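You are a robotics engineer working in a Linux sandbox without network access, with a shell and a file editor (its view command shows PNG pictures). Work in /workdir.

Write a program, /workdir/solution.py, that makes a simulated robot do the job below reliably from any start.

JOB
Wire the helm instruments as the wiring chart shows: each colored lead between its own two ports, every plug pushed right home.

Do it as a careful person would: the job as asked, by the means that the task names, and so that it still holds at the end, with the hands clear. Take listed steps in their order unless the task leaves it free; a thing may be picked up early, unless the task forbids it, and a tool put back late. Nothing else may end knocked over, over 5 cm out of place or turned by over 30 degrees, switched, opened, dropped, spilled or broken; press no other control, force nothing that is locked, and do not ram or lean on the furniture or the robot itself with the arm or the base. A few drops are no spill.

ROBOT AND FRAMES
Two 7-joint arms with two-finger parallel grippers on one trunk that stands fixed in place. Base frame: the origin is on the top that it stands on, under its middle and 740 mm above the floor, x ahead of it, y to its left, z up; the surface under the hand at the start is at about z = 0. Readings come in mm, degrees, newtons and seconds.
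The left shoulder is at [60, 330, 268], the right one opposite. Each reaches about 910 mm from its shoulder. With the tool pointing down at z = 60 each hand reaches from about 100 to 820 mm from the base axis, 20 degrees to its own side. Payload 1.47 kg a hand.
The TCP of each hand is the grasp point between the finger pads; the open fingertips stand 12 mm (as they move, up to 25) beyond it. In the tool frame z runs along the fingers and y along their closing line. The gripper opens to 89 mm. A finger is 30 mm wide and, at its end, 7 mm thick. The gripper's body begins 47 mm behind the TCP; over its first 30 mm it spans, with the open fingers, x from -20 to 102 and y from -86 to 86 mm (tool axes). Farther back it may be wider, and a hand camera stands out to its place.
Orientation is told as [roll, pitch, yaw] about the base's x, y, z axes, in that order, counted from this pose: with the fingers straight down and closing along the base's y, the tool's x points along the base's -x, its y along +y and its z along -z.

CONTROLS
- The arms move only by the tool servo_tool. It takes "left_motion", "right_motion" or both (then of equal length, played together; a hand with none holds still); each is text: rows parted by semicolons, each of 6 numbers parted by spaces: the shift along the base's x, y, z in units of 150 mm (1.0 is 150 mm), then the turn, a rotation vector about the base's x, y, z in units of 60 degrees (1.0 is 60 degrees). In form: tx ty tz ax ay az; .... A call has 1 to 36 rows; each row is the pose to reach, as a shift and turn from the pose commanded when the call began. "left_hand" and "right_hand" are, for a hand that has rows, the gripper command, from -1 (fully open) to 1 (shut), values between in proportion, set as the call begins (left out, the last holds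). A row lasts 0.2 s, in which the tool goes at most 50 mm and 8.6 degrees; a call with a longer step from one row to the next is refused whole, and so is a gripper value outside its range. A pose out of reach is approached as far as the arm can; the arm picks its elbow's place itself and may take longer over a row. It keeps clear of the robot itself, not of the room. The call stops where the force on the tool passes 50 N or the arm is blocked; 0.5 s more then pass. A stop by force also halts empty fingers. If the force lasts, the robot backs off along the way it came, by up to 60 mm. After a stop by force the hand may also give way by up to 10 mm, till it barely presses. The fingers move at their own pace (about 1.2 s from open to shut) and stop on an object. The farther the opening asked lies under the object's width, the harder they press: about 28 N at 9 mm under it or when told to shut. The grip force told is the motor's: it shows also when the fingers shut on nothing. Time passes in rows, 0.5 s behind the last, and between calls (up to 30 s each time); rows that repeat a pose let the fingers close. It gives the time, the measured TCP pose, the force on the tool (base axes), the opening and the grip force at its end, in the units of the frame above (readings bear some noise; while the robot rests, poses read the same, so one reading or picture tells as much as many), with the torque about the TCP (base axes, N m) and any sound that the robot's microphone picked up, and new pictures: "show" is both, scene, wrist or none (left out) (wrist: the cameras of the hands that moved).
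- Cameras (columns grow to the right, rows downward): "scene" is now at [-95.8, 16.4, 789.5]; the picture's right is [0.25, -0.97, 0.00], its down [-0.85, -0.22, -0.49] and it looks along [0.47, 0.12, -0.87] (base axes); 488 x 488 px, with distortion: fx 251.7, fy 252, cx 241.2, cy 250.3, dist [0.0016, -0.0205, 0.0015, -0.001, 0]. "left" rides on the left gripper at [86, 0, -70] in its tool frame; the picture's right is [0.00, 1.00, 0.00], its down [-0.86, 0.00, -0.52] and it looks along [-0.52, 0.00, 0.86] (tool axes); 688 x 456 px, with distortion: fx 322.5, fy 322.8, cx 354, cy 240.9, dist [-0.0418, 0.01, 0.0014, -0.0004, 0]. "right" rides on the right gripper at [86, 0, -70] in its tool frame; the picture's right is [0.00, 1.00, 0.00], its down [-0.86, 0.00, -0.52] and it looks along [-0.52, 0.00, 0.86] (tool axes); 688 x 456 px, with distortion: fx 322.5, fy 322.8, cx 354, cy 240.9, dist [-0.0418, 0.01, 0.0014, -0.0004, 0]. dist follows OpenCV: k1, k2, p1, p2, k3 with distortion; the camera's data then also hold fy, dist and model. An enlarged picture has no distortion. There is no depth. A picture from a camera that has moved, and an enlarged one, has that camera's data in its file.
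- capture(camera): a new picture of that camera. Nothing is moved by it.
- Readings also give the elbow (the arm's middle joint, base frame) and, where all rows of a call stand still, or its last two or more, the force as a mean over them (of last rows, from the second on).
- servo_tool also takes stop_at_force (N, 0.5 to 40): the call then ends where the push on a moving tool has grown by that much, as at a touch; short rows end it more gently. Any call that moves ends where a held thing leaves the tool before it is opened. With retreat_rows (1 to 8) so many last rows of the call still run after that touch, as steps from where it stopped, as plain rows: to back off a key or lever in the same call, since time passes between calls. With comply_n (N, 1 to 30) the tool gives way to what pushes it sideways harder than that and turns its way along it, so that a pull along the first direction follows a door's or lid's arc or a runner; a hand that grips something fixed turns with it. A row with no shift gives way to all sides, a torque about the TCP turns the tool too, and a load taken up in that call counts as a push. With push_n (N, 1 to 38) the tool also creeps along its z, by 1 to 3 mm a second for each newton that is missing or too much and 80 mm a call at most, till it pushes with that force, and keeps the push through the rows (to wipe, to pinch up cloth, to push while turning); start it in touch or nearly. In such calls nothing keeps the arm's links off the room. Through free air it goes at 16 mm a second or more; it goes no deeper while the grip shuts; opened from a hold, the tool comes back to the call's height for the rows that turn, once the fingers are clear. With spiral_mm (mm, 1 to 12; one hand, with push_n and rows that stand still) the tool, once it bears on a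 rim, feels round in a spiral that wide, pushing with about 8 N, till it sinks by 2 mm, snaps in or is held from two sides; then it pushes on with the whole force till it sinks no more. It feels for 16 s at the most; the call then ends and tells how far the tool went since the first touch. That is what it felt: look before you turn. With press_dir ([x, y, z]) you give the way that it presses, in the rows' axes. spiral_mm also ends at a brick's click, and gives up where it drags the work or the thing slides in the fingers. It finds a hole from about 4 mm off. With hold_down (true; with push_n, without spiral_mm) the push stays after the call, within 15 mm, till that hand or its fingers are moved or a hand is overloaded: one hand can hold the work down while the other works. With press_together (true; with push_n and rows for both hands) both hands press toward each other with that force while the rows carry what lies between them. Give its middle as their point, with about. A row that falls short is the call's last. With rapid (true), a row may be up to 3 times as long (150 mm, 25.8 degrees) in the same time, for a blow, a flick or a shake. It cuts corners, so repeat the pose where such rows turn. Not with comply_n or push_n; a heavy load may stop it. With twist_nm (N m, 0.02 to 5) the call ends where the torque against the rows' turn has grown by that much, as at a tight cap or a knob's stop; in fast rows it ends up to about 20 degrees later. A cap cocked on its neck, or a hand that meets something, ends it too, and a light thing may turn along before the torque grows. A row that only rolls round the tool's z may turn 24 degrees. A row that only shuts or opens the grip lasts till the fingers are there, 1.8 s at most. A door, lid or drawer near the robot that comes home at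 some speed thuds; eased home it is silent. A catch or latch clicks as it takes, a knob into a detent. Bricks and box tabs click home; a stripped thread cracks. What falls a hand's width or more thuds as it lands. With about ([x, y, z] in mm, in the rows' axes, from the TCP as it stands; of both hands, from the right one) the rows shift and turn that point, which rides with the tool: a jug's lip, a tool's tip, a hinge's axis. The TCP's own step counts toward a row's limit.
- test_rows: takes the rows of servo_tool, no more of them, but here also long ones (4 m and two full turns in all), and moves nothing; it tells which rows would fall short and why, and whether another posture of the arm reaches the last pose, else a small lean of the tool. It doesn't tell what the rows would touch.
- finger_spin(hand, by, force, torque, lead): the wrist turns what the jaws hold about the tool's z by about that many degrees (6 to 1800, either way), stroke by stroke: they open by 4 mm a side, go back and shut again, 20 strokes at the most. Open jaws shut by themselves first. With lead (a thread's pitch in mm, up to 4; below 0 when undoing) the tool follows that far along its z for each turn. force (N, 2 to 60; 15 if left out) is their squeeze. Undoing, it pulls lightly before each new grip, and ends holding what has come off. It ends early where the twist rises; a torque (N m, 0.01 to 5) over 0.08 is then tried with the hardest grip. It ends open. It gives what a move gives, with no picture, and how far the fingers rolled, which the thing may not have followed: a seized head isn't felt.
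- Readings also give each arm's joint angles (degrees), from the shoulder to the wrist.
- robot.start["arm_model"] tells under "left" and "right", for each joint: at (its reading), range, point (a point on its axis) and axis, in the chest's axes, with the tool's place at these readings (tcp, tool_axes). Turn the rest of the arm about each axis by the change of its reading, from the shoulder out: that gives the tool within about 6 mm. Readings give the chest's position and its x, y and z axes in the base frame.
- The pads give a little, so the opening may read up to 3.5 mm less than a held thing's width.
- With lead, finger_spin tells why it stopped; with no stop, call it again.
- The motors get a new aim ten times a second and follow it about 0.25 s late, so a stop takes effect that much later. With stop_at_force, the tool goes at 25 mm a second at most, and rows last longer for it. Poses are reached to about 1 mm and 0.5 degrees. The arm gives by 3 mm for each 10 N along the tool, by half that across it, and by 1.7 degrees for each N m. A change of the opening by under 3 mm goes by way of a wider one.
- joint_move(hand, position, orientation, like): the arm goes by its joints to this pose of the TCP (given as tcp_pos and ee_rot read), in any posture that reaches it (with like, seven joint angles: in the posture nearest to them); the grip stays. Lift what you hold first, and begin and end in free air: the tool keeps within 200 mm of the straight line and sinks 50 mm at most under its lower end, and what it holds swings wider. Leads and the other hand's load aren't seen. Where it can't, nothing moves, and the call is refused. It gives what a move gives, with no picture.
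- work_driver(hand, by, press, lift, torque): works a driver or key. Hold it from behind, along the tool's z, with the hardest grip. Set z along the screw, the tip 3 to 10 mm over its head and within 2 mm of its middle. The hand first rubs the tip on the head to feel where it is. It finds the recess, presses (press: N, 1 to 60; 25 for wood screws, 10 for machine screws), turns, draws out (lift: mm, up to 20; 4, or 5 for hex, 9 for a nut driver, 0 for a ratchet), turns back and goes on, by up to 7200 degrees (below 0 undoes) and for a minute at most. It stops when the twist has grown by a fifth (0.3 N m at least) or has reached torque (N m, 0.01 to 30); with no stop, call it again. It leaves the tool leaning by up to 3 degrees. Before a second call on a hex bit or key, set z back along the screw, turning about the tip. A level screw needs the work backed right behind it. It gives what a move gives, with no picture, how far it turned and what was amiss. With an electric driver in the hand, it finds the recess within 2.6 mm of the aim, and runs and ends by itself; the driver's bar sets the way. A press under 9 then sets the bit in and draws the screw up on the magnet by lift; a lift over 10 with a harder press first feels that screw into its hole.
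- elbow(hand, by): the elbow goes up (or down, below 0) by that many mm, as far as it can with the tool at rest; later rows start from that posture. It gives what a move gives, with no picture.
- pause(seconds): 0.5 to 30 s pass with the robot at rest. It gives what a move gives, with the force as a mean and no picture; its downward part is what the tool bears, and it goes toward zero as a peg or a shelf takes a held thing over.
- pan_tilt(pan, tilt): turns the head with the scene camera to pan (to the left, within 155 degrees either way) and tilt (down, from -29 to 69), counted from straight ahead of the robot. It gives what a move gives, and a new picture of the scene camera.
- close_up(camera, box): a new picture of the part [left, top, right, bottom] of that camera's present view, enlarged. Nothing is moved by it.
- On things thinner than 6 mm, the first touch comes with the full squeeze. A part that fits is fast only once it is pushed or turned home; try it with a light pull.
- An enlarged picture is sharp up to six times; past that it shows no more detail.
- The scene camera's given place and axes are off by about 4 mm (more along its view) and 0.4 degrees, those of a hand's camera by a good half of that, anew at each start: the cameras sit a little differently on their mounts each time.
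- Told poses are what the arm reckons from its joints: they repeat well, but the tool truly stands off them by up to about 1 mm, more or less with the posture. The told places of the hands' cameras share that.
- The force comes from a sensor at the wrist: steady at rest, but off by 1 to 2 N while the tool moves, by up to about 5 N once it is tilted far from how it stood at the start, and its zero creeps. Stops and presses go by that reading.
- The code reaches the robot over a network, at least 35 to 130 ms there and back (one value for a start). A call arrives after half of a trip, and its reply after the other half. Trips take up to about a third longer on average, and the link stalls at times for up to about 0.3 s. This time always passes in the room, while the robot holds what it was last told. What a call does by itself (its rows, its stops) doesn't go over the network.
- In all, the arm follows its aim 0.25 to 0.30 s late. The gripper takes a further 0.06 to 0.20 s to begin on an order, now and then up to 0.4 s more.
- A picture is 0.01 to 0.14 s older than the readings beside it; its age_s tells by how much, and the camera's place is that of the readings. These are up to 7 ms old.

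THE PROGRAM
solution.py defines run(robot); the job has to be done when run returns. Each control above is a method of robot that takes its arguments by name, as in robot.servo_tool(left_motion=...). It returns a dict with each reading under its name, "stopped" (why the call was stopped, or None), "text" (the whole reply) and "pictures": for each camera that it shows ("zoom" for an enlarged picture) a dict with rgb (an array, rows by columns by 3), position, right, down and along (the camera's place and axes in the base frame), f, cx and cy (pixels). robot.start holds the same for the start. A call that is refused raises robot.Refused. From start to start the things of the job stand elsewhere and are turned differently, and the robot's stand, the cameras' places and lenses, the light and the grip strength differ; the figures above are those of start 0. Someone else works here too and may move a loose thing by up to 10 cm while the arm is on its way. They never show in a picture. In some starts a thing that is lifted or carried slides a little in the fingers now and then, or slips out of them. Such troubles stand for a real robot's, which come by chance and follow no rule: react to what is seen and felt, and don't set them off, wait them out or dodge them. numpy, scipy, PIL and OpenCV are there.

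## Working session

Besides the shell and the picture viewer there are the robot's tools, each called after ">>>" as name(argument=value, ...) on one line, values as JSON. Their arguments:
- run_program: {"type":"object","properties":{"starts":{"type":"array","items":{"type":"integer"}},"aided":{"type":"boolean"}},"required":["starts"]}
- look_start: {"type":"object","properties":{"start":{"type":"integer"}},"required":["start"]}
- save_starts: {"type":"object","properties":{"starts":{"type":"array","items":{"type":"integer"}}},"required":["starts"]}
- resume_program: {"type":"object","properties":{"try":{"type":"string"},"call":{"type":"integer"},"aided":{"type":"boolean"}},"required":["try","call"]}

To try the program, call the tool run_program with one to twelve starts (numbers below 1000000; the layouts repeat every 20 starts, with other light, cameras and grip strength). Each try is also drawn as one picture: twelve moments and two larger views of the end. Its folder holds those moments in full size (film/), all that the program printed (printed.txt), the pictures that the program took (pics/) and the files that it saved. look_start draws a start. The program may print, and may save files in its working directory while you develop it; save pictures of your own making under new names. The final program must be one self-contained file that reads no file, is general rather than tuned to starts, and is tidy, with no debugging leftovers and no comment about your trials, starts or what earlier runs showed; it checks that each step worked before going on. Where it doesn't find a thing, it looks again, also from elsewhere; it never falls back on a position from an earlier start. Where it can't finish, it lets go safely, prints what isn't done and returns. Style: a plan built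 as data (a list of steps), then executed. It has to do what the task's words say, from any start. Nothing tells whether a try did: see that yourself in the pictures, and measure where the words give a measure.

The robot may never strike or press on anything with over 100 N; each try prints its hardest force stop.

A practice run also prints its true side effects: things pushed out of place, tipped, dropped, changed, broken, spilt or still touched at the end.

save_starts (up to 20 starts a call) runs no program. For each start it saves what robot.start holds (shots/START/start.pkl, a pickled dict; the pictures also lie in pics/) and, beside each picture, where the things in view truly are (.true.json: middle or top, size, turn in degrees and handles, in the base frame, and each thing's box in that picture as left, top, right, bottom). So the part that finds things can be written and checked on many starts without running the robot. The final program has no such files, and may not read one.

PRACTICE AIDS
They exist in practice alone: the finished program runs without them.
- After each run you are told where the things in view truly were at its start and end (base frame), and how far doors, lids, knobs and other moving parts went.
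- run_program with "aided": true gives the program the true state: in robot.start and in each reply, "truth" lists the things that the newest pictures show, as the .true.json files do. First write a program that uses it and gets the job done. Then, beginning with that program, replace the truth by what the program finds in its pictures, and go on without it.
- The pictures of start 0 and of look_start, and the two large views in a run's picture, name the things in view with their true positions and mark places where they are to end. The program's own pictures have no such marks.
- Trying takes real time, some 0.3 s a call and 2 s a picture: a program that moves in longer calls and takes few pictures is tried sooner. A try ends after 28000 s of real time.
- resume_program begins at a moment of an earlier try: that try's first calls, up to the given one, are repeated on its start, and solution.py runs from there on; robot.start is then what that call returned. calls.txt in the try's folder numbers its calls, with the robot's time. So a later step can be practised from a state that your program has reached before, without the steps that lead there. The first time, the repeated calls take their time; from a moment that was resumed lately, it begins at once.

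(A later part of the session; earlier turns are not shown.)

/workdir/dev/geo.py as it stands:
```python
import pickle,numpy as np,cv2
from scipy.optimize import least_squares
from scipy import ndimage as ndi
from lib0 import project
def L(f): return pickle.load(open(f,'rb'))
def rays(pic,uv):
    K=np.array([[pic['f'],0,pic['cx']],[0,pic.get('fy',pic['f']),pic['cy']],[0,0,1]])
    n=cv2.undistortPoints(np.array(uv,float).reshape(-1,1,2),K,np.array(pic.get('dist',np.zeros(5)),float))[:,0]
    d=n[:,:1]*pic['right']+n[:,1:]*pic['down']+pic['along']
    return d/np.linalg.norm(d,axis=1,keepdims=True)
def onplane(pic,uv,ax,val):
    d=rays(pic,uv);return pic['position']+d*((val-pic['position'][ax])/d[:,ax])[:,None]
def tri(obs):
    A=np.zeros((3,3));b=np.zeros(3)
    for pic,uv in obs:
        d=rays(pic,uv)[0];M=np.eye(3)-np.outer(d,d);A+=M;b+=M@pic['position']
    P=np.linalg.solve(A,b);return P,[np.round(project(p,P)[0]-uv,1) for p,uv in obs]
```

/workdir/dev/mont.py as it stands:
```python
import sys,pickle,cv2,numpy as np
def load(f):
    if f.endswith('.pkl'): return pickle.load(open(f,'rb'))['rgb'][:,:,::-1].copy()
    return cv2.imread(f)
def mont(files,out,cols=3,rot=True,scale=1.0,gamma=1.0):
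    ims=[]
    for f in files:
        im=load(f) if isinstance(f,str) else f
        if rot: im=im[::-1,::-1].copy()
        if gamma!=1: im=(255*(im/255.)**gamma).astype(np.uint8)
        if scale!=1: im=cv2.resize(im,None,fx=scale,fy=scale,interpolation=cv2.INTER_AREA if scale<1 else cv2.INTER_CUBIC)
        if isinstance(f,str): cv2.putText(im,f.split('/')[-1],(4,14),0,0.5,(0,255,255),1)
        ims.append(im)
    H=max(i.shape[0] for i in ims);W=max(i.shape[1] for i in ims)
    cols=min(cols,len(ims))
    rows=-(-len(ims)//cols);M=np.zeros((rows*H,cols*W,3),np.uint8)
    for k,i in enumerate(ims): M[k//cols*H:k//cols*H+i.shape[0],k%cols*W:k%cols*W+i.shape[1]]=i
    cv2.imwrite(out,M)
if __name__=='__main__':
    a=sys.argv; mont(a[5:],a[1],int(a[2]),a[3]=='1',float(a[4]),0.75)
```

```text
move right [326.  -36.   28.9] -> [326.0, -36.0, 28.9] [-0.3, 0.0, -3.2] F [-0.1, 0.0, -0.1] T [0.0, 0.0, 0.0] gap 15.9 27.6 stop None t 56.8
move right [326.  -34.7  79. ] -> [326.2, -34.4, 80.0] [0.0, -0.2, -3.2] F [-0.4, 0.0, -0.4] T [0.0, -0.06, -0.01] gap 15.9 28.0 stop None t 58.2
move right [326.  -34.7  29. ] -> [326.1, -34.7, 29.1] [0.0, -0.1, -3.3] F [-1.2, -0.4, 2.2] T [-0.01, -0.01, 0.0] gap 15.9 28.3 stop None t 59.8
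move right [326.1 -34.7  29.1] -> [326.3, -34.9, 28.0] [0.0, -0.1, -2.8] F [-0.4, 0.2, -0.1] T [-0.04, -0.05, 0.0] gap 33.6 0.0 stop None t 61.2
move right [326.  -34.7 129. ] -> [325.7, -34.5, 129.3] [0.4, 0.1, -3.2] F [0.0, 0.2, -0.4] T [-0.02, 0.01, 0.0] gap 33.6 0.0 stop None t 62.4

start 9: the program ran to its end; ended at 60 s after 62 calls; force stops 0; side effects: none; picture: runs/008_start9/film.png
truly, at the start (base frame, mm): blue lead middle [279.0, 163.0, 3.0]; blue plug middle [391.0, 237.0, 8.0], turned -83.0 degrees; blue plug middle [408.0, 114.0, 8.0], turned -85.0 degrees; green lead middle [263.0, 424.0, 3.0]; green plug middle [375.0, 501.0, 8.0], turned -82.0 degrees; green plug middle [392.0, 378.0, 8.0], turned -82.0 degrees; red lead middle [222.0, -157.0, 3.0]; red plug middle [356.0, -146.0, 8.0], turned -113.0 degrees; red plug middle [308.0, -261.0, 8.0], turned -113.0 degrees; yellow lead middle [270.0, 173.0, 6.0]; yellow plug middle [417.0, 165.0, 8.0], turned -111.0 degrees; yellow plug middle [331.0, 65.0, 8.0], turned -119.0 degrees; wiring chart middle [690.0, 452.0, 186.0], turned -91.0 degrees
truly, at the end (base frame, mm): blue lead middle [279.0, 165.0, 3.0]; blue plug middle [392.0, 237.0, 8.0], turned -84.0 degrees; blue plug middle [408.0, 114.0, 8.0], turned -85.0 degrees; green lead middle [264.0, 424.0, 3.0]; green plug middle [376.0, 501.0, 8.0], turned -82.0 degrees; green plug middle [392.0, 378.0, 8.0], turned -82.0 degrees; red lead middle [222.0, -157.0, 3.0]; red plug middle [356.0, -145.0, 8.0], turned -113.0 degrees; red plug middle [308.0, -261.0, 8.0], turned -112.0 degrees; yellow lead middle [271.0, 175.0, 6.0]; yellow plug middle [416.0, 165.0, 8.0], turned -113.0 degrees; yellow plug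 middle [330.0, 65.0, 8.0], turned -119.0 degrees; wiring chart middle [690.0, 452.0, 186.0], turned -91.0 degrees
 gap 17.2 24.4 stop None t 34.9
move left [368.4 499.8  29.9] -> [368.1, 499.7, 28.6] [-0.1, -0.1, 8.1] F [0.1, 0.4, -0.1] T [-0.06, 0.01, 0.0] gap 34.0 0.1 stop None t 36.0
move left [368.1 500.  129. ] -> [367.3, 500.0, 128.8] [0.0, 0.1, 7.6] F [0.1, 0.3, -0.2] T [-0.04, 0.02, 0.0] gap 34.0 0.1 stop None t 37.2
move left [300. 300. 300.] -> [300.7, 300.3, 300.0] [0.2, 0.1, 0.0] F [0.4, 0.4, -0.6] T [-0.05, 0.06, 0.0] gap 34.0 0.0 stop None t 39.4
move right [ 351.4 -144.    99. ] -> [351.0, -144.3, 98.4] [-0.1, 0.1, -22.9] F [0.1, -0.2, 0.2] T [0.03, 0.01, 0.0] gap 33.6 0.0 stop None t 41.3
move right [ 351.4 -144.    29. ] -> [352.0, -144.2, 29.9] [0.0, 0.1, -22.9] F [0.3, -0.3, 0.0] T [0.03, 0.05, 0.0] gap 33.6 0.0 stop None t 43.0
move right [ 352.  -144.2   29.9] -> [351.9, -144.3, 30.0] [0.0, 0.1, -22.9] F [0.1, -0.2, 0.3] T [0.03, 0.05, 0.0] gap 16.0 23.5 stop None t 44.4
move right [ 351.4 -144.    79. ] -> [351.5, -143.4, 79.0] [0.2, 0.0, -22.9] F [-0.2, 0.2, -0.2] T [-0.03, -0.02, -0.01] gap 16.0 23.5 stop None t 45.7
move right [ 351.4 -144.    29. ] -> [351.5, -143.7, 29.8] [0.2, -0.1, -22.9] F [0.8, -0.6, 2.8] T [0.01, 0.03, 0.0] gap 16.0 23.5 stop None t 47.1
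move right [ 351.5 -143.7   29.8] -> [350.7, -143.9, 28.9] [0.2, -0.1, -22.9] F [0.3, 0.1, 0.3] T [-0.02, 0.04, 0.0] gap 33.6 0.1 stop None t 48.3
move right [ 351.4 -144.   129. ] -> [351.5, -144.3, 129.0] [-0.2, -0.2, -23.4] F [0.2, 0.0, 0.6] T [0.01, 0.03, 0.0] gap 33.6 0.0 stop None t 49.6
move right [412.3 166.8  99. ] -> [412.1, 167.7, 98.9] [-0.1, 0.1, -21.0] F [0.2, -0.2, -0.2] T [0.03, 0.04, 0.0] gap 33.6 0.0 stop None t 52.0
move right [412.3 166.8  29. ] -> [412.8, 166.0, 28.9] [0.0, 0.1, -21.1] F [0.0, -0.6, 0.4] T [0.09, 0.01, 0.0] gap 33.6 0.0 stop None t 53.7
move right [412.8 166.   28.9] -> [412.8, 166.0, 28.8] [0.0, 0.1, -21.1] F [0.1, 0.0, 0.1] T [-0.01, 0.02, -0.01] gap 16.0 24.3 stop None t 55.0
move right [412.3 166.8  79. ] -> [412.2, 166.5, 78.7] [0.2, 0.0, -20.6] F [-0.2, -0.2, -0.4] T [0.02, -0.03, 0.0] gap 16.0 23.9 stop None t 56.4
move right [412.3 166.8  29. ] -> [412.3, 167.1, 29.4] [0.0, 0.1, -21.1] F [0.1, -0.4, -0.3] T [0.05, 0.02, 0.0] gap 16.0 23.6 stop None t 57.8
move right [412.3 167.1  29.4] -> [412.3, 167.1, 29.3] [0.0, 0.1, -21.1] F [-0.3, 0.0, 0.0] T [-0.01, -0.04, 0.0] gap 33.6 0.0 stop None t 59.0
move right [412.3 166.8 129. ] -> [412.0, 166.8, 128.9] [0.0, 0.2, -21.0] F [-0.4, 0.1, 0.3] T [-0.02, -0.05, -0.02] gap 33.6 0.1 stop None t 60.1

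start 12: the program ran to its end; ended at 59 s after 62 calls; force stops 0; side effects: none; picture: runs/008_start12/film.png
truly, at the start (base frame, mm): blue lead middle [248.0, 137.0, 3.0]; blue plug middle [372.0, 194.0, 8.0], turned -92.0 degrees; blue plug middle [367.0, 70.0, 8.0], turned -92.0 degrees; green lead middle [272.0, 225.0, 5.0]; green plug middle [329.0, 348.0, 8.0], turned -52.0 degrees; green plug middle [405.0, 251.0, 8.0], turned -52.0 degrees; red lead middle [252.0, -397.0, 3.0]; red plug middle [309.0, -275.0, 8.0], turned -52.0 degrees; red plug middle [384.0, -374.0, 8.0], turned -52.0 degrees; yellow lead middle [219.0, -44.0, 3.0]; yellow plug middle [342.0, 10.0, 8.0], turned -94.0 degrees; yellow plug middle [334.0, -114.0, 8.0], turned -94.0 degrees
truly, at the end (base frame, mm): blue lead middle [249.0, 138.0, 3.0]; blue plug middle [373.0, 194.0, 8.0], turned -92.0 degrees; blue plug middle [367.0, 70.0, 8.0], turned -92.0 degrees; green lead middle [270.0, 226.0, 5.0]; green plug middle [329.0, 347.0, 8.0], turned -52.0 degrees; green plug middle [406.0, 249.0, 8.0], turned -55.0 degrees; red lead middle [252.0, -397.0, 3.0]; red plug middle [309.0, -275.0, 8.0], turned -52.0 degrees; red plug middle [385.0, -374.0, 8.0], turned -52.0 degrees; yellow lead middle [219.0, -44.0, 3.0]; yellow plug middle [341.0, 10.0, 8.0], turned -94.0 degrees; yellow plug middle [334.0, -114.0, 8.0], turned -93.0 degrees; wiring chart middle [681.0, 309.0, 186.0], turned -92.0 degrees
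03, -0.03, 0.0] gap 16.8 22.5 stop None t 34.2
move left [324.6 343.6  28.9] -> [323.6, 343.8, 29.1] [-0.1, 0.3, 37.7] F [-0.1, -0.1, -0.2] T [0.02, -0.03, 0.0] gap 33.9 0.0 stop None t 35.3
move left [323.5 343.7 129. ] -> [324.0, 343.2, 129.6] [-0.4, 0.0, 38.2] F [0.0, 0.0, 0.1] T [-0.02, -0.02, -0.01] gap 33.9 0.0 stop None t 36.5
move left [300. 300. 300.] -> [299.2, 299.9, 299.1] [0.3, -0.3, -0.3] F [-0.2, 0.0, 0.0] T [0.0, -0.03, 0.0] gap 33.9 0.0 stop None t 38.3
move right [ 305.1 -278.1   99. ] -> [305.0, -278.1, 99.0] [-0.2, 0.2, 38.4] F [-0.5, 0.0, 0.0] T [0.0, -0.07, 0.0] gap 33.9 0.1 stop None t 40.3
move right [ 305.1 -278.1   29. ] -> [305.6, -278.5, 28.5] [0.2, 0.0, 37.8] F [-0.1, 0.0, 0.4] T [0.0, -0.01, 0.01] gap 33.9 0.1 stop None t 42.0
move right [ 305.6 -278.5   28.5] -> [305.6, -278.5, 28.5] [0.2, 0.0, 37.8] F [-0.2, 0.1, 0.3] T [-0.03, -0.02, 0.01] gap 15.9 22.7 stop None t 43.4
move right [ 305.1 -278.1   79. ] -> [305.1, -277.9, 79.6] [-0.2, 0.1, 37.9] F [-0.1, 0.0, 0.2] T [-0.01, -0.02, 0.0] gap 15.9 23.1 stop None t 44.7
move right [ 305.1 -278.1   29. ] -> [305.3, -277.8, 28.5] [-0.1, -0.3, 37.9] F [-0.3, 0.1, 0.2] T [0.0, -0.06, 0.0] gap 15.9 22.9 stop None t 46.2
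move right [ 305.3 -277.8   28.5] -> [305.2, -277.8, 28.5] [-0.1, -0.3, 37.9] F [-0.1, 0.1, 0.2] T [-0.02, -0.02, 0.0] gap 33.6 0.1 stop None t 47.4
move right [ 305.1 -278.1  129. ] -> [304.6, -278.8, 129.2] [0.1, -0.3, 38.3] F [0.0, 0.0, 0.2] T [0.0, 0.01, -0.01] gap 33.6 0.2 stop None t 48.5
move right [337.   10.3  99. ] -> [337.1, 10.7, 99.0] [0.0, 0.1, -4.1] F [0.1, 0.2, 0.4] T [-0.02, 0.01, 0.0] gap 33.6 0.1 stop None t 51.0
move right [337.   10.3  29. ] -> [337.4, 9.4, 29.0] [0.0, 0.2, -4.1] F [-0.3, 0.2, 0.5] T [-0.03, -0.05, 0.0] gap 33.6 0.0 stop None t 52.7
move right [337.4   9.4  29. ] -> [337.4, 9.4, 29.0] [0.0, 0.1, -4.1] F [-0.3, 0.0, 0.6] T [-0.01, -0.03, 0.0] gap 15.9 23.1 stop None t 54.0
move right [337.   10.3  79. ] -> [336.7, 11.0, 79.3] [0.0, 0.1, -4.1] F [-0.4, -0.1, 0.1] T [0.01, -0.05, 0.0] gap 15.9 22.9 stop None t 55.4
move right [337.   10.3  29. ] -> [336.7, 9.9, 29.1] [0.0, 0.2, -4.1] F [0.0, 0.3, 0.5] T [-0.04, -0.02, 0.01] gap 15.9 23.1 stop None t 56.9
move right [336.7   9.9  29.1] -> [336.7, 9.8, 29.0] [0.0, 0.2, -3.6] F [-0.4, 0.0, 0.3] T [0.0, -0.07, 0.0] gap 33.6 0.1 stop None t 58.0
move right [337.   10.3 129. ] -> [337.7, 11.3, 128.9] [0.2, -0.1, -4.1] F [-0.1, 0.1, 0.6] T [-0.02, -0.02, 0.0] gap 33.6 0.1 stop None t 59.3

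start 13: the program ran to its end; ended at 62 s after 62 calls; force stops 0; side effects: none; picture: runs/008_start13/film.png
truly, at the start (base frame, mm): blue lead middle [280.0, 145.0, 3.0]; blue plug middle [398.0, 212.0, 8.0], turned -87.0 degrees; blue plug middle [404.0, 88.0, 8.0], turned -87.0 degrees; green lead middle [257.0, 333.0, 3.0]; green plug middle [382.0, 388.0, 8.0], turned -93.0 degrees; green plug middle [374.0, 264.0, 8.0], turned -93.0 degrees; red lead middle [285.0, -178.0, 3.0]; red plug middle [419.0, -173.0, 8.0], turned -115.0 degrees; red plug middle [367.0, -285.0, 8.0], turned -115.0 degrees; yellow lead middle [228.0, -2.0, 3.0]; yellow plug middle [361.0, 16.0, 8.0], turned -110.0 degrees; yellow plug middle [320.0, -101.0, 8.0], turned -110.0 degrees
truly, at the end (base frame, mm): blue lead middle [281.0, 145.0, 4.0]; blue plug middle [399.0, 212.0, 8.0], turned -88.0 degrees; blue plug middle [404.0, 88.0, 8.0], turned -87.0 degrees; green lead middle [257.0, 333.0, 3.0]; green plug middle [382.0, 388.0, 8.0], turned -93.0 degrees; green plug middle [374.0, 264.0, 8.0], turned -93.0 degrees; red lead middle [285.0, -178.0, 3.0]; red plug middle [419.0, -173.0, 8.0], turned -115.0 degrees; red plug middle [366.0, -287.0, 8.0], turned -115.0 degrees; yellow lead middle [229.0, -2.0, 3.0]; yellow plug middle [362.0, 17.0, 8.0], turned -111.0 degrees; yellow plug middle [320.0, -101.0, 8.0], turned -109.0 degrees; wiring chart middle [674.0, 343.0, 186.0], turned -92.0 degrees
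e t 36.0
move left [374.9 388.1  29.5] -> [375.0, 388.4, 28.3] [0.0, -0.1, -3.1] F [-0.1, 0.1, 0.1] T [-0.02, 0.0, 0.01] gap 34.0 0.1 stop None t 37.2
move left [375.  388.4 129. ] -> [375.4, 388.4, 129.0] [0.1, -0.2, -3.0] F [0.1, -0.1, 0.1] T [0.01, 0.02, 0.0] gap 34.0 0.0 stop None t 38.4
move left [300. 300. 300.] -> [299.7, 300.4, 299.8] [-0.1, 0.0, -0.2] F [0.1, -0.1, 0.1] T [0.0, 0.02, -0.01] gap 34.0 0.0 stop None t 40.2
move right [ 414.5 -170.9   99. ] -> [415.0, -171.1, 98.4] [0.1, 0.0, -25.2] F [-0.1, -0.2, 0.2] T [0.03, -0.02, -0.01] gap 34.3 0.0 stop None t 42.5
move right [ 414.5 -170.9   29. ] -> [414.5, -170.3, 29.1] [0.0, 0.1, -25.1] F [-0.4, 0.6, 0.0] T [-0.08, -0.05, -0.01] gap 34.3 0.0 stop None t 44.3
move right [ 414.5 -170.3   29.1] -> [414.3, -171.1, 28.6] [0.0, 0.1, -25.1] F [-0.2, 0.3, 0.4] T [-0.07, -0.02, -0.01] gap 16.0 28.2 stop None t 45.7
move right [ 414.5 -170.9   79. ] -> [415.0, -170.2, 79.5] [0.0, 0.1, -25.1] F [0.0, 0.3, -0.3] T [-0.05, 0.0, -0.01] gap 16.0 28.0 stop None t 47.1
move right [ 414.5 -170.9   29. ] -> [414.2, -171.2, 29.1] [0.1, -0.2, -24.6] F [0.0, 0.4, -0.1] T [-0.07, 0.0, -0.01] gap 16.0 27.6 stop None t 48.6
move right [ 414.2 -171.2   29.1] -> [414.1, -171.2, 29.1] [0.1, -0.2, -24.6] F [-0.1, 0.4, 0.1] T [-0.06, -0.02, 0.0] gap 33.7 0.0 stop None t 49.8
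move right [ 414.5 -170.9  129. ] -> [414.1, -171.1, 128.8] [0.1, -0.2, -25.1] F [-0.5, 0.0, 0.0] T [-0.01, -0.07, 0.0] gap 33.7 0.1 stop None t 51.0
move right [356.3  17.7  99. ] -> [357.1, 18.4, 99.3] [-0.3, 0.4, -20.0] F [0.0, 0.5, 0.1] T [-0.08, 0.0, 0.0] gap 33.7 0.0 stop None t 53.0
move right [356.3  17.7  29. ] -> [356.0, 16.8, 28.5] [-0.2, 0.0, -20.0] F [-0.1, 0.3, 0.1] T [-0.05, 0.0, -0.01] gap 33.7 0.2 stop None t 54.8
move right [356.   16.8  28.5] -> [355.9, 17.1, 28.6] [-0.2, 0.0, -20.0] F [-0.2, 0.3, 0.1] T [-0.05, -0.03, -0.01] gap 16.0 27.5 stop None t 56.2
move right [356.3  17.7  79. ] -> [355.9, 18.1, 78.9] [0.0, -0.1, -20.1] F [-0.3, 0.4, -0.3] T [-0.07, -0.05, -0.01] gap 16.0 28.0 stop None t 57.6
move right [356.3  17.7  29. ] -> [357.2, 17.6, 29.2] [0.0, -0.1, -20.1] F [-0.4, 0.5, 0.0] T [-0.08, -0.06, -0.01] gap 15.6 27.5 stop None t 59.1
move right [357.2  17.6  29.2] -> [357.2, 17.6, 29.3] [0.0, -0.1, -20.1] F [-0.1, 0.3, 0.1] T [-0.05, -0.02, -0.01] gap 34.3 0.0 stop None t 60.3
move right [356.3  17.7 129. ] -> [355.8, 17.7, 129.3] [0.2, -0.1, -20.1] F [0.0, 0.6, -0.1] T [-0.11, 0.0, -0.01] gap 34.3 0.0 stop None t 61.6

start 15: the program ran to its end; ended at 62 s after 62 calls; force stops 0; side effects: none; picture: runs/008_start15/film.png
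truly, at the start (base frame, mm): blue lead middle [233.0, -7.0, 3.0]; blue plug middle [291.0, 104.0, 8.0], turned -59.0 degrees; blue plug middle [378.0, 12.0, 8.0], turned -58.0 degrees; green lead middle [253.0, 363.0, 3.0]; green plug middle [358.0, 449.0, 8.0], turned -78.0 degrees; green plug middle [384.0, 328.0, 8.0], turned -78.0 degrees; red lead middle [263.0, -227.0, 3.0]; red plug middle [342.0, -119.0, 8.0], turned -63.0 degrees; red plug middle [397.0, -230.0, 8.0], turned -63.0 degrees; yellow lead middle [235.0, -29.0, 5.0]; yellow plug middle [328.0, 69.0, 8.0], turned -71.0 degrees; yellow plug middle [367.0, -50.0, 8.0], turned -71.0 degrees
truly, at the end (base frame, mm): blue lead middle [233.0, -7.0, 3.0]; blue plug middle [291.0, 104.0, 8.0], turned -59.0 degrees; blue plug middle [378.0, 12.0, 8.0], turned -59.0 degrees; green lead middle [253.0, 364.0, 3.0]; green plug middle [358.0, 450.0, 8.0], turned -78.0 degrees; green plug middle [384.0, 328.0, 8.0], turned -78.0 degrees; red lead middle [263.0, -228.0, 3.0]; red plug middle [342.0, -120.0, 8.0], turned -63.0 degrees; red plug middle [397.0, -230.0, 8.0], turned -63.0 degrees; yellow lead middle [235.0, -29.0, 5.0]; yellow plug middle [328.0, 69.0, 8.0], turned -71.0 degrees; yellow plug middle [367.0, -49.0, 8.0], turned -71.0 degrees
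.0] gap 16.8 27.8 stop None t 35.1
move left [351.6 448.2  29.2] -> [351.8, 448.2, 29.2] [0.1, 0.3, 11.9] F [-0.1, 0.0, 0.0] T [-0.01, -0.01, 0.0] gap 34.0 0.0 stop None t 36.7
move left [351.2 447.5 129. ] -> [350.3, 447.3, 128.2] [-0.1, 0.0, 12.0] F [-0.1, 0.6, 0.1] T [-0.07, -0.01, 0.0] gap 34.0 0.1 stop None t 37.9
move left [300. 300. 300.] -> [299.5, 300.2, 299.7] [0.0, -0.3, 0.1] F [-0.3, 0.3, -0.1] T [-0.04, -0.05, 0.0] gap 34.0 0.0 stop None t 39.7
move right [ 337.5 -121.3   99. ] -> [337.0, -121.3, 99.1] [0.0, 0.1, 26.9] F [0.2, -0.1, -0.2] T [0.02, 0.03, 0.0] gap 33.6 0.0 stop None t 41.9
move right [ 337.5 -121.3   29. ] -> [337.7, -121.0, 28.9] [0.0, 0.0, 26.9] F [0.2, -0.2, -0.1] T [0.05, 0.04, -0.02] gap 33.6 0.0 stop None t 43.7
move right [ 337.7 -121.    28.9] -> [337.6, -121.0, 28.9] [0.0, 0.0, 26.9] F [0.3, -0.5, 0.1] T [0.06, 0.04, -0.01] gap 16.1 27.8 stop None t 45.1
move right [ 337.5 -121.3   79. ] -> [337.6, -121.1, 79.6] [0.0, -0.3, 27.3] F [0.1, 0.0, -0.5] T [0.0, 0.02, -0.01] gap 16.1 27.8 stop None t 46.5
move right [ 337.5 -121.3   29. ] -> [337.6, -121.7, 28.6] [0.0, 0.2, 26.9] F [0.3, 0.0, 0.6] T [-0.03, 0.02, 0.0] gap 16.1 28.3 stop None t 48.1
move right [ 337.6 -121.7   28.6] -> [337.5, -121.7, 28.5] [0.0, 0.2, 26.9] F [0.2, 0.3, -0.3] T [-0.04, 0.03, 0.0] gap 33.6 0.0 stop None t 49.3
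move right [ 337.5 -121.3  129. ] -> [337.2, -121.4, 128.8] [0.0, 0.1, 26.9] F [0.0, -0.2, -0.4] T [0.02, 0.02, -0.01] gap 33.6 0.1 stop None t 50.5
move right [323.3  67.4  99. ] -> [323.4, 67.7, 99.6] [-0.1, -0.2, 19.4] F [0.4, -0.1, -0.1] T [0.02, 0.06, 0.0] gap 33.6 0.1 stop None t 52.3
move right [323.3  67.4  29. ] -> [323.2, 66.8, 28.4] [-0.1, -0.2, 18.9] F [0.2, 0.3, 0.0] T [-0.04, 0.03, -0.01] gap 33.6 0.0 stop None t 54.2
move right [323.2  66.8  28.4] -> [323.3, 66.8, 28.4] [-0.1, 0.3, 18.9] F [0.2, 0.3, -0.2] T [-0.04, 0.04, -0.01] gap 16.1 28.3 stop None t 55.6
move right [323.3  67.4  79. ] -> [323.5, 67.6, 78.8] [-0.1, -0.1, 18.9] F [0.4, 0.1, -0.7] T [-0.01, 0.06, -0.01] gap 16.1 28.1 stop None t 57.0
move right [323.3  67.4  29. ] -> [322.9, 67.4, 29.2] [0.3, 0.0, 18.9] F [0.6, 0.1, -0.4] T [-0.02, 0.09, 0.0] gap 16.1 28.5 stop None t 58.5
move right [322.9  67.4  29.2] -> [322.8, 67.4, 29.2] [0.2, 0.0, 18.9] F [0.3, 0.3, -0.2] T [-0.04, 0.05, -0.01] gap 34.5 0.1 stop None t 59.7
move right [323.3  67.4 129. ] -> [323.6, 67.6, 129.0] [-0.1, -0.2, 18.9] F [0.0, -0.1, 0.0] T [0.02, 0.0, -0.01] gap 34.5 0.1 stop None t 61.7

start 17: the program ran to its end; ended at 61 s after 62 calls; force stops 0; side effects: none; picture: runs/008_start17/film.png
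truly, at the start (base frame, mm): blue lead middle [234.0, -29.0, 3.0]; blue plug middle [341.0, 55.0, 8.0], turned -79.0 degrees; blue plug middle [364.0, -67.0, 8.0], turned -79.0 degrees; green lead middle [214.0, 169.0, 3.0]; green plug middle [318.0, 258.0, 8.0], turned -77.0 degrees; green plug middle [347.0, 137.0, 8.0], turned -77.0 degrees; red lead middle [278.0, -232.0, 5.0]; red plug middle [412.0, -207.0, 8.0], turned -108.0 degrees; red plug middle [371.0, -328.0, 8.0], turned -104.0 degrees; yellow lead middle [278.0, -213.0, 3.0]; yellow plug middle [391.0, -139.0, 8.0], turned -84.0 degrees; yellow plug middle [402.0, -263.0, 8.0], turned -83.0 degrees; wiring chart middle [684.0, 154.0, 186.0], turned -92.0 degrees
truly, at the end (base frame, mm): blue lead middle [234.0, -28.0, 3.0]; blue plug middle [342.0, 56.0, 8.0], turned -79.0 degrees; blue plug middle [364.0, -67.0, 8.0], turned -79.0 degrees; green lead middle [214.0, 170.0, 3.0]; green plug middle [317.0, 258.0, 8.0], turned -77.0 degrees; green plug middle [347.0, 137.0, 8.0], turned -77.0 degrees; red lead middle [278.0, -232.0, 5.0]; red plug middle [412.0, -208.0, 8.0], turned -108.0 degrees; red plug middle [371.0, -328.0, 8.0], turned -105.0 degrees; yellow lead middle [278.0, -212.0, 3.0]; yellow plug middle [391.0, -139.0, 8.0], turned -85.0 degrees; yellow plug middle [402.0, -263.0, 8.0], turned -83.0 degrees; wiring chart middle [684.0, 154.0, 186.0], turned -92.0 degrees
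 None t 36.5
move left [311.2 256.7  28.8] -> [311.1, 256.7, 28.8] [-0.4, 0.0, 12.7] F [-0.5, -0.3, 0.2] T [0.05, -0.07, -0.01] gap 34.0 0.1 stop None t 38.1
move left [311.2 256.4 129. ] -> [311.2, 256.5, 128.9] [0.1, -0.2, 13.2] F [-0.3, -0.2, 0.0] T [0.03, -0.05, 0.01] gap 34.0 0.1 stop None t 39.4
move left [300. 300. 300.] -> [300.2, 299.8, 299.6] [-0.2, 0.2, 0.2] F [-0.5, 0.0, 0.2] T [0.01, -0.07, 0.0] gap 34.0 0.0 stop None t 41.0
move right [ 407.2 -205.5   99. ] -> [407.8, -205.1, 99.1] [-0.2, -0.3, -18.2] F [0.2, 0.7, -0.4] T [-0.07, 0.02, 0.01] gap 33.7 0.2 stop None t 43.0
move right [ 407.2 -205.5   29. ] -> [406.9, -206.0, 28.7] [0.0, -0.1, -18.2] F [0.2, 0.1, -0.1] T [-0.02, 0.02, 0.0] gap 33.7 0.0 stop None t 44.8
move right [ 406.9 -206.    28.7] -> [406.9, -206.1, 28.6] [0.0, -0.1, -17.7] F [0.3, 0.1, -0.1] T [-0.03, 0.04, 0.01] gap 16.0 21.0 stop None t 46.1
move right [ 407.2 -205.5   79. ] -> [407.1, -205.2, 79.7] [0.1, 0.2, -18.3] F [0.1, -0.1, -0.3] T [0.01, 0.0, 0.0] gap 16.0 20.4 stop None t 47.5
move right [ 407.2 -205.5   29. ] -> [406.8, -206.2, 28.8] [0.0, -0.1, -17.8] F [0.0, -0.1, -0.2] T [0.01, -0.02, 0.0] gap 16.0 21.2 stop None t 49.0
move right [ 406.8 -206.2   28.8] -> [406.8, -206.2, 28.8] [0.0, -0.1, -17.8] F [-0.1, 0.0, 0.1] T [-0.01, -0.02, 0.0] gap 33.7 0.0 stop None t 50.2
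move right [ 407.2 -205.5  129. ] -> [407.9, -204.9, 129.5] [0.3, 0.1, -18.3] F [0.4, 0.1, 0.0] T [0.0, 0.02, 0.0] gap 33.7 0.1 stop None t 51.4
move right [ 386.  -139.5   99. ] -> [385.8, -139.7, 98.1] [-0.5, 0.0, 6.0] F [0.2, -0.2, -0.4] T [0.03, 0.02, 0.0] gap 33.7 0.0 stop None t 53.0
move right [ 386.  -139.5   29. ] -> [386.0, -139.9, 28.7] [0.3, 0.0, 6.0] F [0.1, -0.4, 0.1] T [0.05, 0.0, 0.0] gap 33.7 0.1 stop None t 54.8
move right [ 386.  -139.9   28.7] -> [385.8, -139.6, 28.7] [0.4, 0.0, 6.1] F [0.2, 0.2, 0.0] T [-0.01, 0.02, 0.0] gap 16.0 20.8 stop None t 56.2
move right [ 386.  -139.5   79. ] -> [386.1, -139.5, 78.9] [0.0, -0.1, 6.0] F [0.1, 0.1, -0.4] T [-0.01, 0.01, 0.01] gap 16.0 21.0 stop None t 57.6
move right [ 386.  -139.5   29. ] -> [386.0, -139.3, 28.8] [-0.2, 0.0, 6.1] F [0.1, 0.1, 0.1] T [-0.02, 0.0, 0.0] gap 16.0 20.6 stop None t 59.1
move right [ 386.  -139.3   28.8] -> [386.4, -139.3, 29.6] [-0.2, 0.0, 6.1] F [0.2, 0.2, -0.2] T [-0.03, 0.02, 0.01] gap 33.7 0.1 stop None t 60.2
move right [ 386.  -139.5  129. ] -> [386.2, -139.6, 128.9] [0.2, 0.0, 6.0] F [0.2, -0.4, 0.0] T [0.05, 0.03, 0.0] gap 33.7 0.1 stop None t 61.4

start 19: the program ran to its end; ended at 63 s after 62 calls; force stops 0; side effects: none; picture: runs/008_start19/film.png
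truly, at the start (base frame, mm): blue lead middle [253.0, 159.0, 6.0]; blue plug middle [382.0, 117.0, 8.0], turned -135.0 degrees; blue plug middle [295.0, 30.0, 8.0], turned -133.0 degrees; green lead middle [251.0, 240.0, 3.0]; green plug middle [316.0, 362.0, 8.0], turned -52.0 degrees; green plug middle [388.0, 254.0, 8.0], turned -62.0 degrees; red lead middle [184.0, -180.0, 3.0]; red plug middle [316.0, -202.0, 8.0], turned -127.0 degrees; red plug middle [242.0, -302.0, 8.0], turned -127.0 degrees; yellow lead middle [254.0, -41.0, 8.0]; yellow plug middle [371.0, 15.0, 8.0], turned -91.0 degrees; yellow plug middle [369.0, -109.0, 8.0], turned -91.0 degrees
truly, at the end (base frame, mm): blue lead middle [253.0, 159.0, 6.0]; blue plug middle [382.0, 117.0, 8.0], turned -135.0 degrees; blue plug middle [295.0, 30.0, 8.0], turned -133.0 degrees; green lead middle [251.0, 242.0, 3.0]; green plug middle [316.0, 362.0, 8.0], turned -53.0 degrees; green plug middle [388.0, 254.0, 8.0], turned -62.0 degrees; red lead middle [184.0, -180.0, 3.0]; red plug middle [316.0, -202.0, 8.0], turned -127.0 degrees; red plug middle [242.0, -302.0, 8.0], turned -126.0 degrees; yellow lead middle [254.0, -40.0, 8.0]; yellow plug middle [370.0, 15.0, 8.0], turned -91.0 degrees; yellow plug middle [369.0, -109.0, 8.0], turned -91.0 degrees; wiring chart middle [683.0, 340.0, 186.0], turned -91.0 degrees
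3, 0.02, 0.0] gap 17.2 28.1 stop None t 36.8
move left [311.3 357.7  29.7] -> [310.9, 357.7, 29.7] [-0.1, -0.1, 38.0] F [0.1, 0.2, 0.2] T [-0.03, 0.02, 0.0] gap 34.0 0.1 stop None t 38.0
move left [310.5 357.7 129. ] -> [309.8, 357.9, 128.6] [-0.2, -0.2, 38.0] F [0.1, 0.0, 0.1] T [-0.02, 0.03, 0.01] gap 34.0 0.1 stop None t 39.3
move left [300. 300. 300.] -> [300.1, 299.6, 300.1] [0.0, 0.4, -0.3] F [0.0, 0.2, 0.0] T [-0.03, 0.02, 0.0] gap 34.0 0.0 stop None t 41.1
move right [ 312. -199.   99.] -> [312.0, -199.8, 98.7] [-0.3, 0.1, -36.9] F [0.1, 0.1, 0.4] T [0.0, 0.01, 0.0] gap 33.6 0.1 stop None t 43.2
move right [ 312. -199.   29.] -> [312.0, -198.9, 29.0] [0.2, 0.2, -37.4] F [0.0, 0.1, 0.0] T [-0.01, 0.01, -0.01] gap 33.6 0.2 stop None t 45.0
move right [ 312.  -198.9   29. ] -> [312.0, -198.8, 29.0] [0.3, 0.1, -37.4] F [-0.1, 0.1, 0.0] T [-0.01, -0.01, -0.01] gap 16.0 28.1 stop None t 46.5
move right [ 312. -199.   79.] -> [312.7, -198.7, 79.6] [0.1, -0.3, -36.8] F [-0.1, 0.2, -0.4] T [-0.03, -0.03, -0.01] gap 16.0 27.7 stop None t 47.9
move right [ 312. -199.   29.] -> [312.4, -198.5, 29.1] [0.0, 0.2, -37.0] F [0.3, -0.5, 1.7] T [-0.02, -0.07, 0.01] gap 16.0 28.1 stop None t 49.5
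move right [ 312.4 -198.5   29.1] -> [311.4, -198.7, 29.1] [0.0, 0.2, -37.0] F [0.0, 0.0, 0.0] T [0.01, 0.0, 0.0] gap 33.6 0.1 stop None t 50.8
move right [ 312. -199.  129.] -> [312.3, -199.4, 128.9] [0.0, 0.0, -37.0] F [0.0, 0.5, 0.0] T [-0.07, -0.02, -0.01] gap 33.6 0.1 stop None t 52.1
move right [366.   15.1  99. ] -> [365.1, 15.6, 98.1] [-0.2, 0.1, -1.0] F [-0.1, 0.0, -0.3] T [0.0, -0.03, 0.0] gap 33.6 0.0 stop None t 54.3
move right [366.   15.1  29. ] -> [366.6, 14.6, 29.2] [-0.2, 0.1, -1.1] F [0.1, 0.3, 0.1] T [-0.03, 0.0, 0.0] gap 33.6 0.0 stop None t 56.1
move right [366.6  14.6  29.2] -> [366.5, 14.6, 29.2] [-0.1, -0.4, -1.1] F [-0.1, 0.2, 0.1] T [-0.02, 0.0, -0.01] gap 16.0 27.4 stop None t 57.6
move right [366.   15.1  79. ] -> [366.2, 15.2, 79.3] [0.3, 0.2, -1.1] F [0.0, 0.2, -0.3] T [-0.03, -0.01, 0.0] gap 16.0 27.2 stop None t 59.0
move right [366.   15.1  29. ] -> [366.3, 15.3, 29.2] [-0.3, -0.3, -1.0] F [0.4, -0.1, 1.0] T [-0.04, -0.04, -0.01] gap 16.0 28.0 stop None t 60.5
move right [366.3  15.3  29.2] -> [366.2, 15.0, 28.9] [-0.3, 0.2, -1.0] F [0.0, 0.1, 0.0] T [-0.01, 0.0, -0.01] gap 33.6 0.0 stop None t 61.8
move right [366.   15.1 129. ] -> [365.4, 15.4, 129.5] [0.2, -0.2, -1.1] F [-0.1, 0.3, 0.2] T [-0.05, -0.03, -0.01] gap 33.6 0.0 stop None t 63.0
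```

```bash
cd /workdir; ls runs; df -h . | tail -1
```

```text
003_start6
004_start0
005_start0
006_start0
007_start0
008_start1
008_start12
008_start13
008_start15
008_start17
008_start19
008_start2
008_start4
008_start5
008_start6
008_start7
008_start9
/dev/vda        252G  2.0G   80G   3% /
```

```bash
cd /workdir; python3 dev/mont.py tmp/m.png 4 1 0.6 runs/008_start{4,15,17}/{chart_left,fing_left,ports_left,ports_right}.pkl; cd dev; python3 -c "
from geo import *
import glob
for d in sorted(glob.glob('../runs/008*')):
    p=L(d+'/chart_left.pkl');q=L(d+'/chart_right.pkl');print(d[-7:],p['rgb'].shape,p['f'],p['cx'],p['cy'],q['f'],p['dist'][0],np.round(L(d+'/ready_left.pkl')['position']-L(d+'/ready_left.pkl')['state']['left_tcp_pos'],1),L(d+'/ready_left.pkl')['along'])
"
```

```text
_start1 (456, 688, 3) 322.5 354.0 240.9 322.5 -0.0418 [-86.5   0.   70.4] [ 0.5207  0.0012 -0.8538]
start12 (456, 688, 3) 322.5 354.0 240.9 322.5 -0.0418 [-85.5  -0.4  70.2] [ 0.5165  0.0015 -0.8562]
start13 (456, 688, 3) 322.5 354.0 240.9 322.5 -0.0418 [-85.7   0.1  70.5] [ 0.5177  0.002  -0.8556]
start15 (456, 688, 3) 322.5 354.0 240.9 322.5 -0.0418 [-85.4   0.1  70.5] [ 5.153e-01  2.000e-04 -8.570e-01]
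start17 (456, 688, 3) 322.5 354.0 240.9 322.5 -0.0418 [-85.3   0.4  70.5] [ 5.161e-01 -2.000e-04 -8.565e-01]
start19 (456, 688, 3) 322.5 354.0 240.9 322.5 -0.0418 [-85.3   0.5  70.4] [ 0.5175  0.0017 -0.8557]
_start2 (456, 688, 3) 322.5 354.0 240.9 322.5 -0.0418 [-85.9   0.3  70.6] [ 5.175e-01  6.000e-04 -8.557e-01]
_start4 (456, 688, 3) 322.5 354.0 240.9 322.5 -0.0418 [-85.3  -0.2  70.7] [ 5.164e-01 -7.000e-04 -8.563e-01]
_start5 (456, 688, 3) 322.5 354.0 240.9 322.5 -0.0418 [-85.6   0.3  70.6] [ 0.5179  0.0019 -0.8554]
_start6 (456, 688, 3) 322.5 354.0 240.9 322.5 -0.0418 [-85.7   0.3  70.2] [ 5.193e-01  3.000e-04 -8.546e-01]
_start7 (456, 688, 3) 322.5 354.0 240.9 322.5 -0.0418 [-85.7  -0.1  70.7] [ 5.148e-01  1.000e-04 -8.572e-01]
_start9 (456, 688, 3) 322.5 354.0 240.9 322.5 -0.0418 [-86.3  -0.1  70.7] [ 0.5165  0.0028 -0.8563]
```

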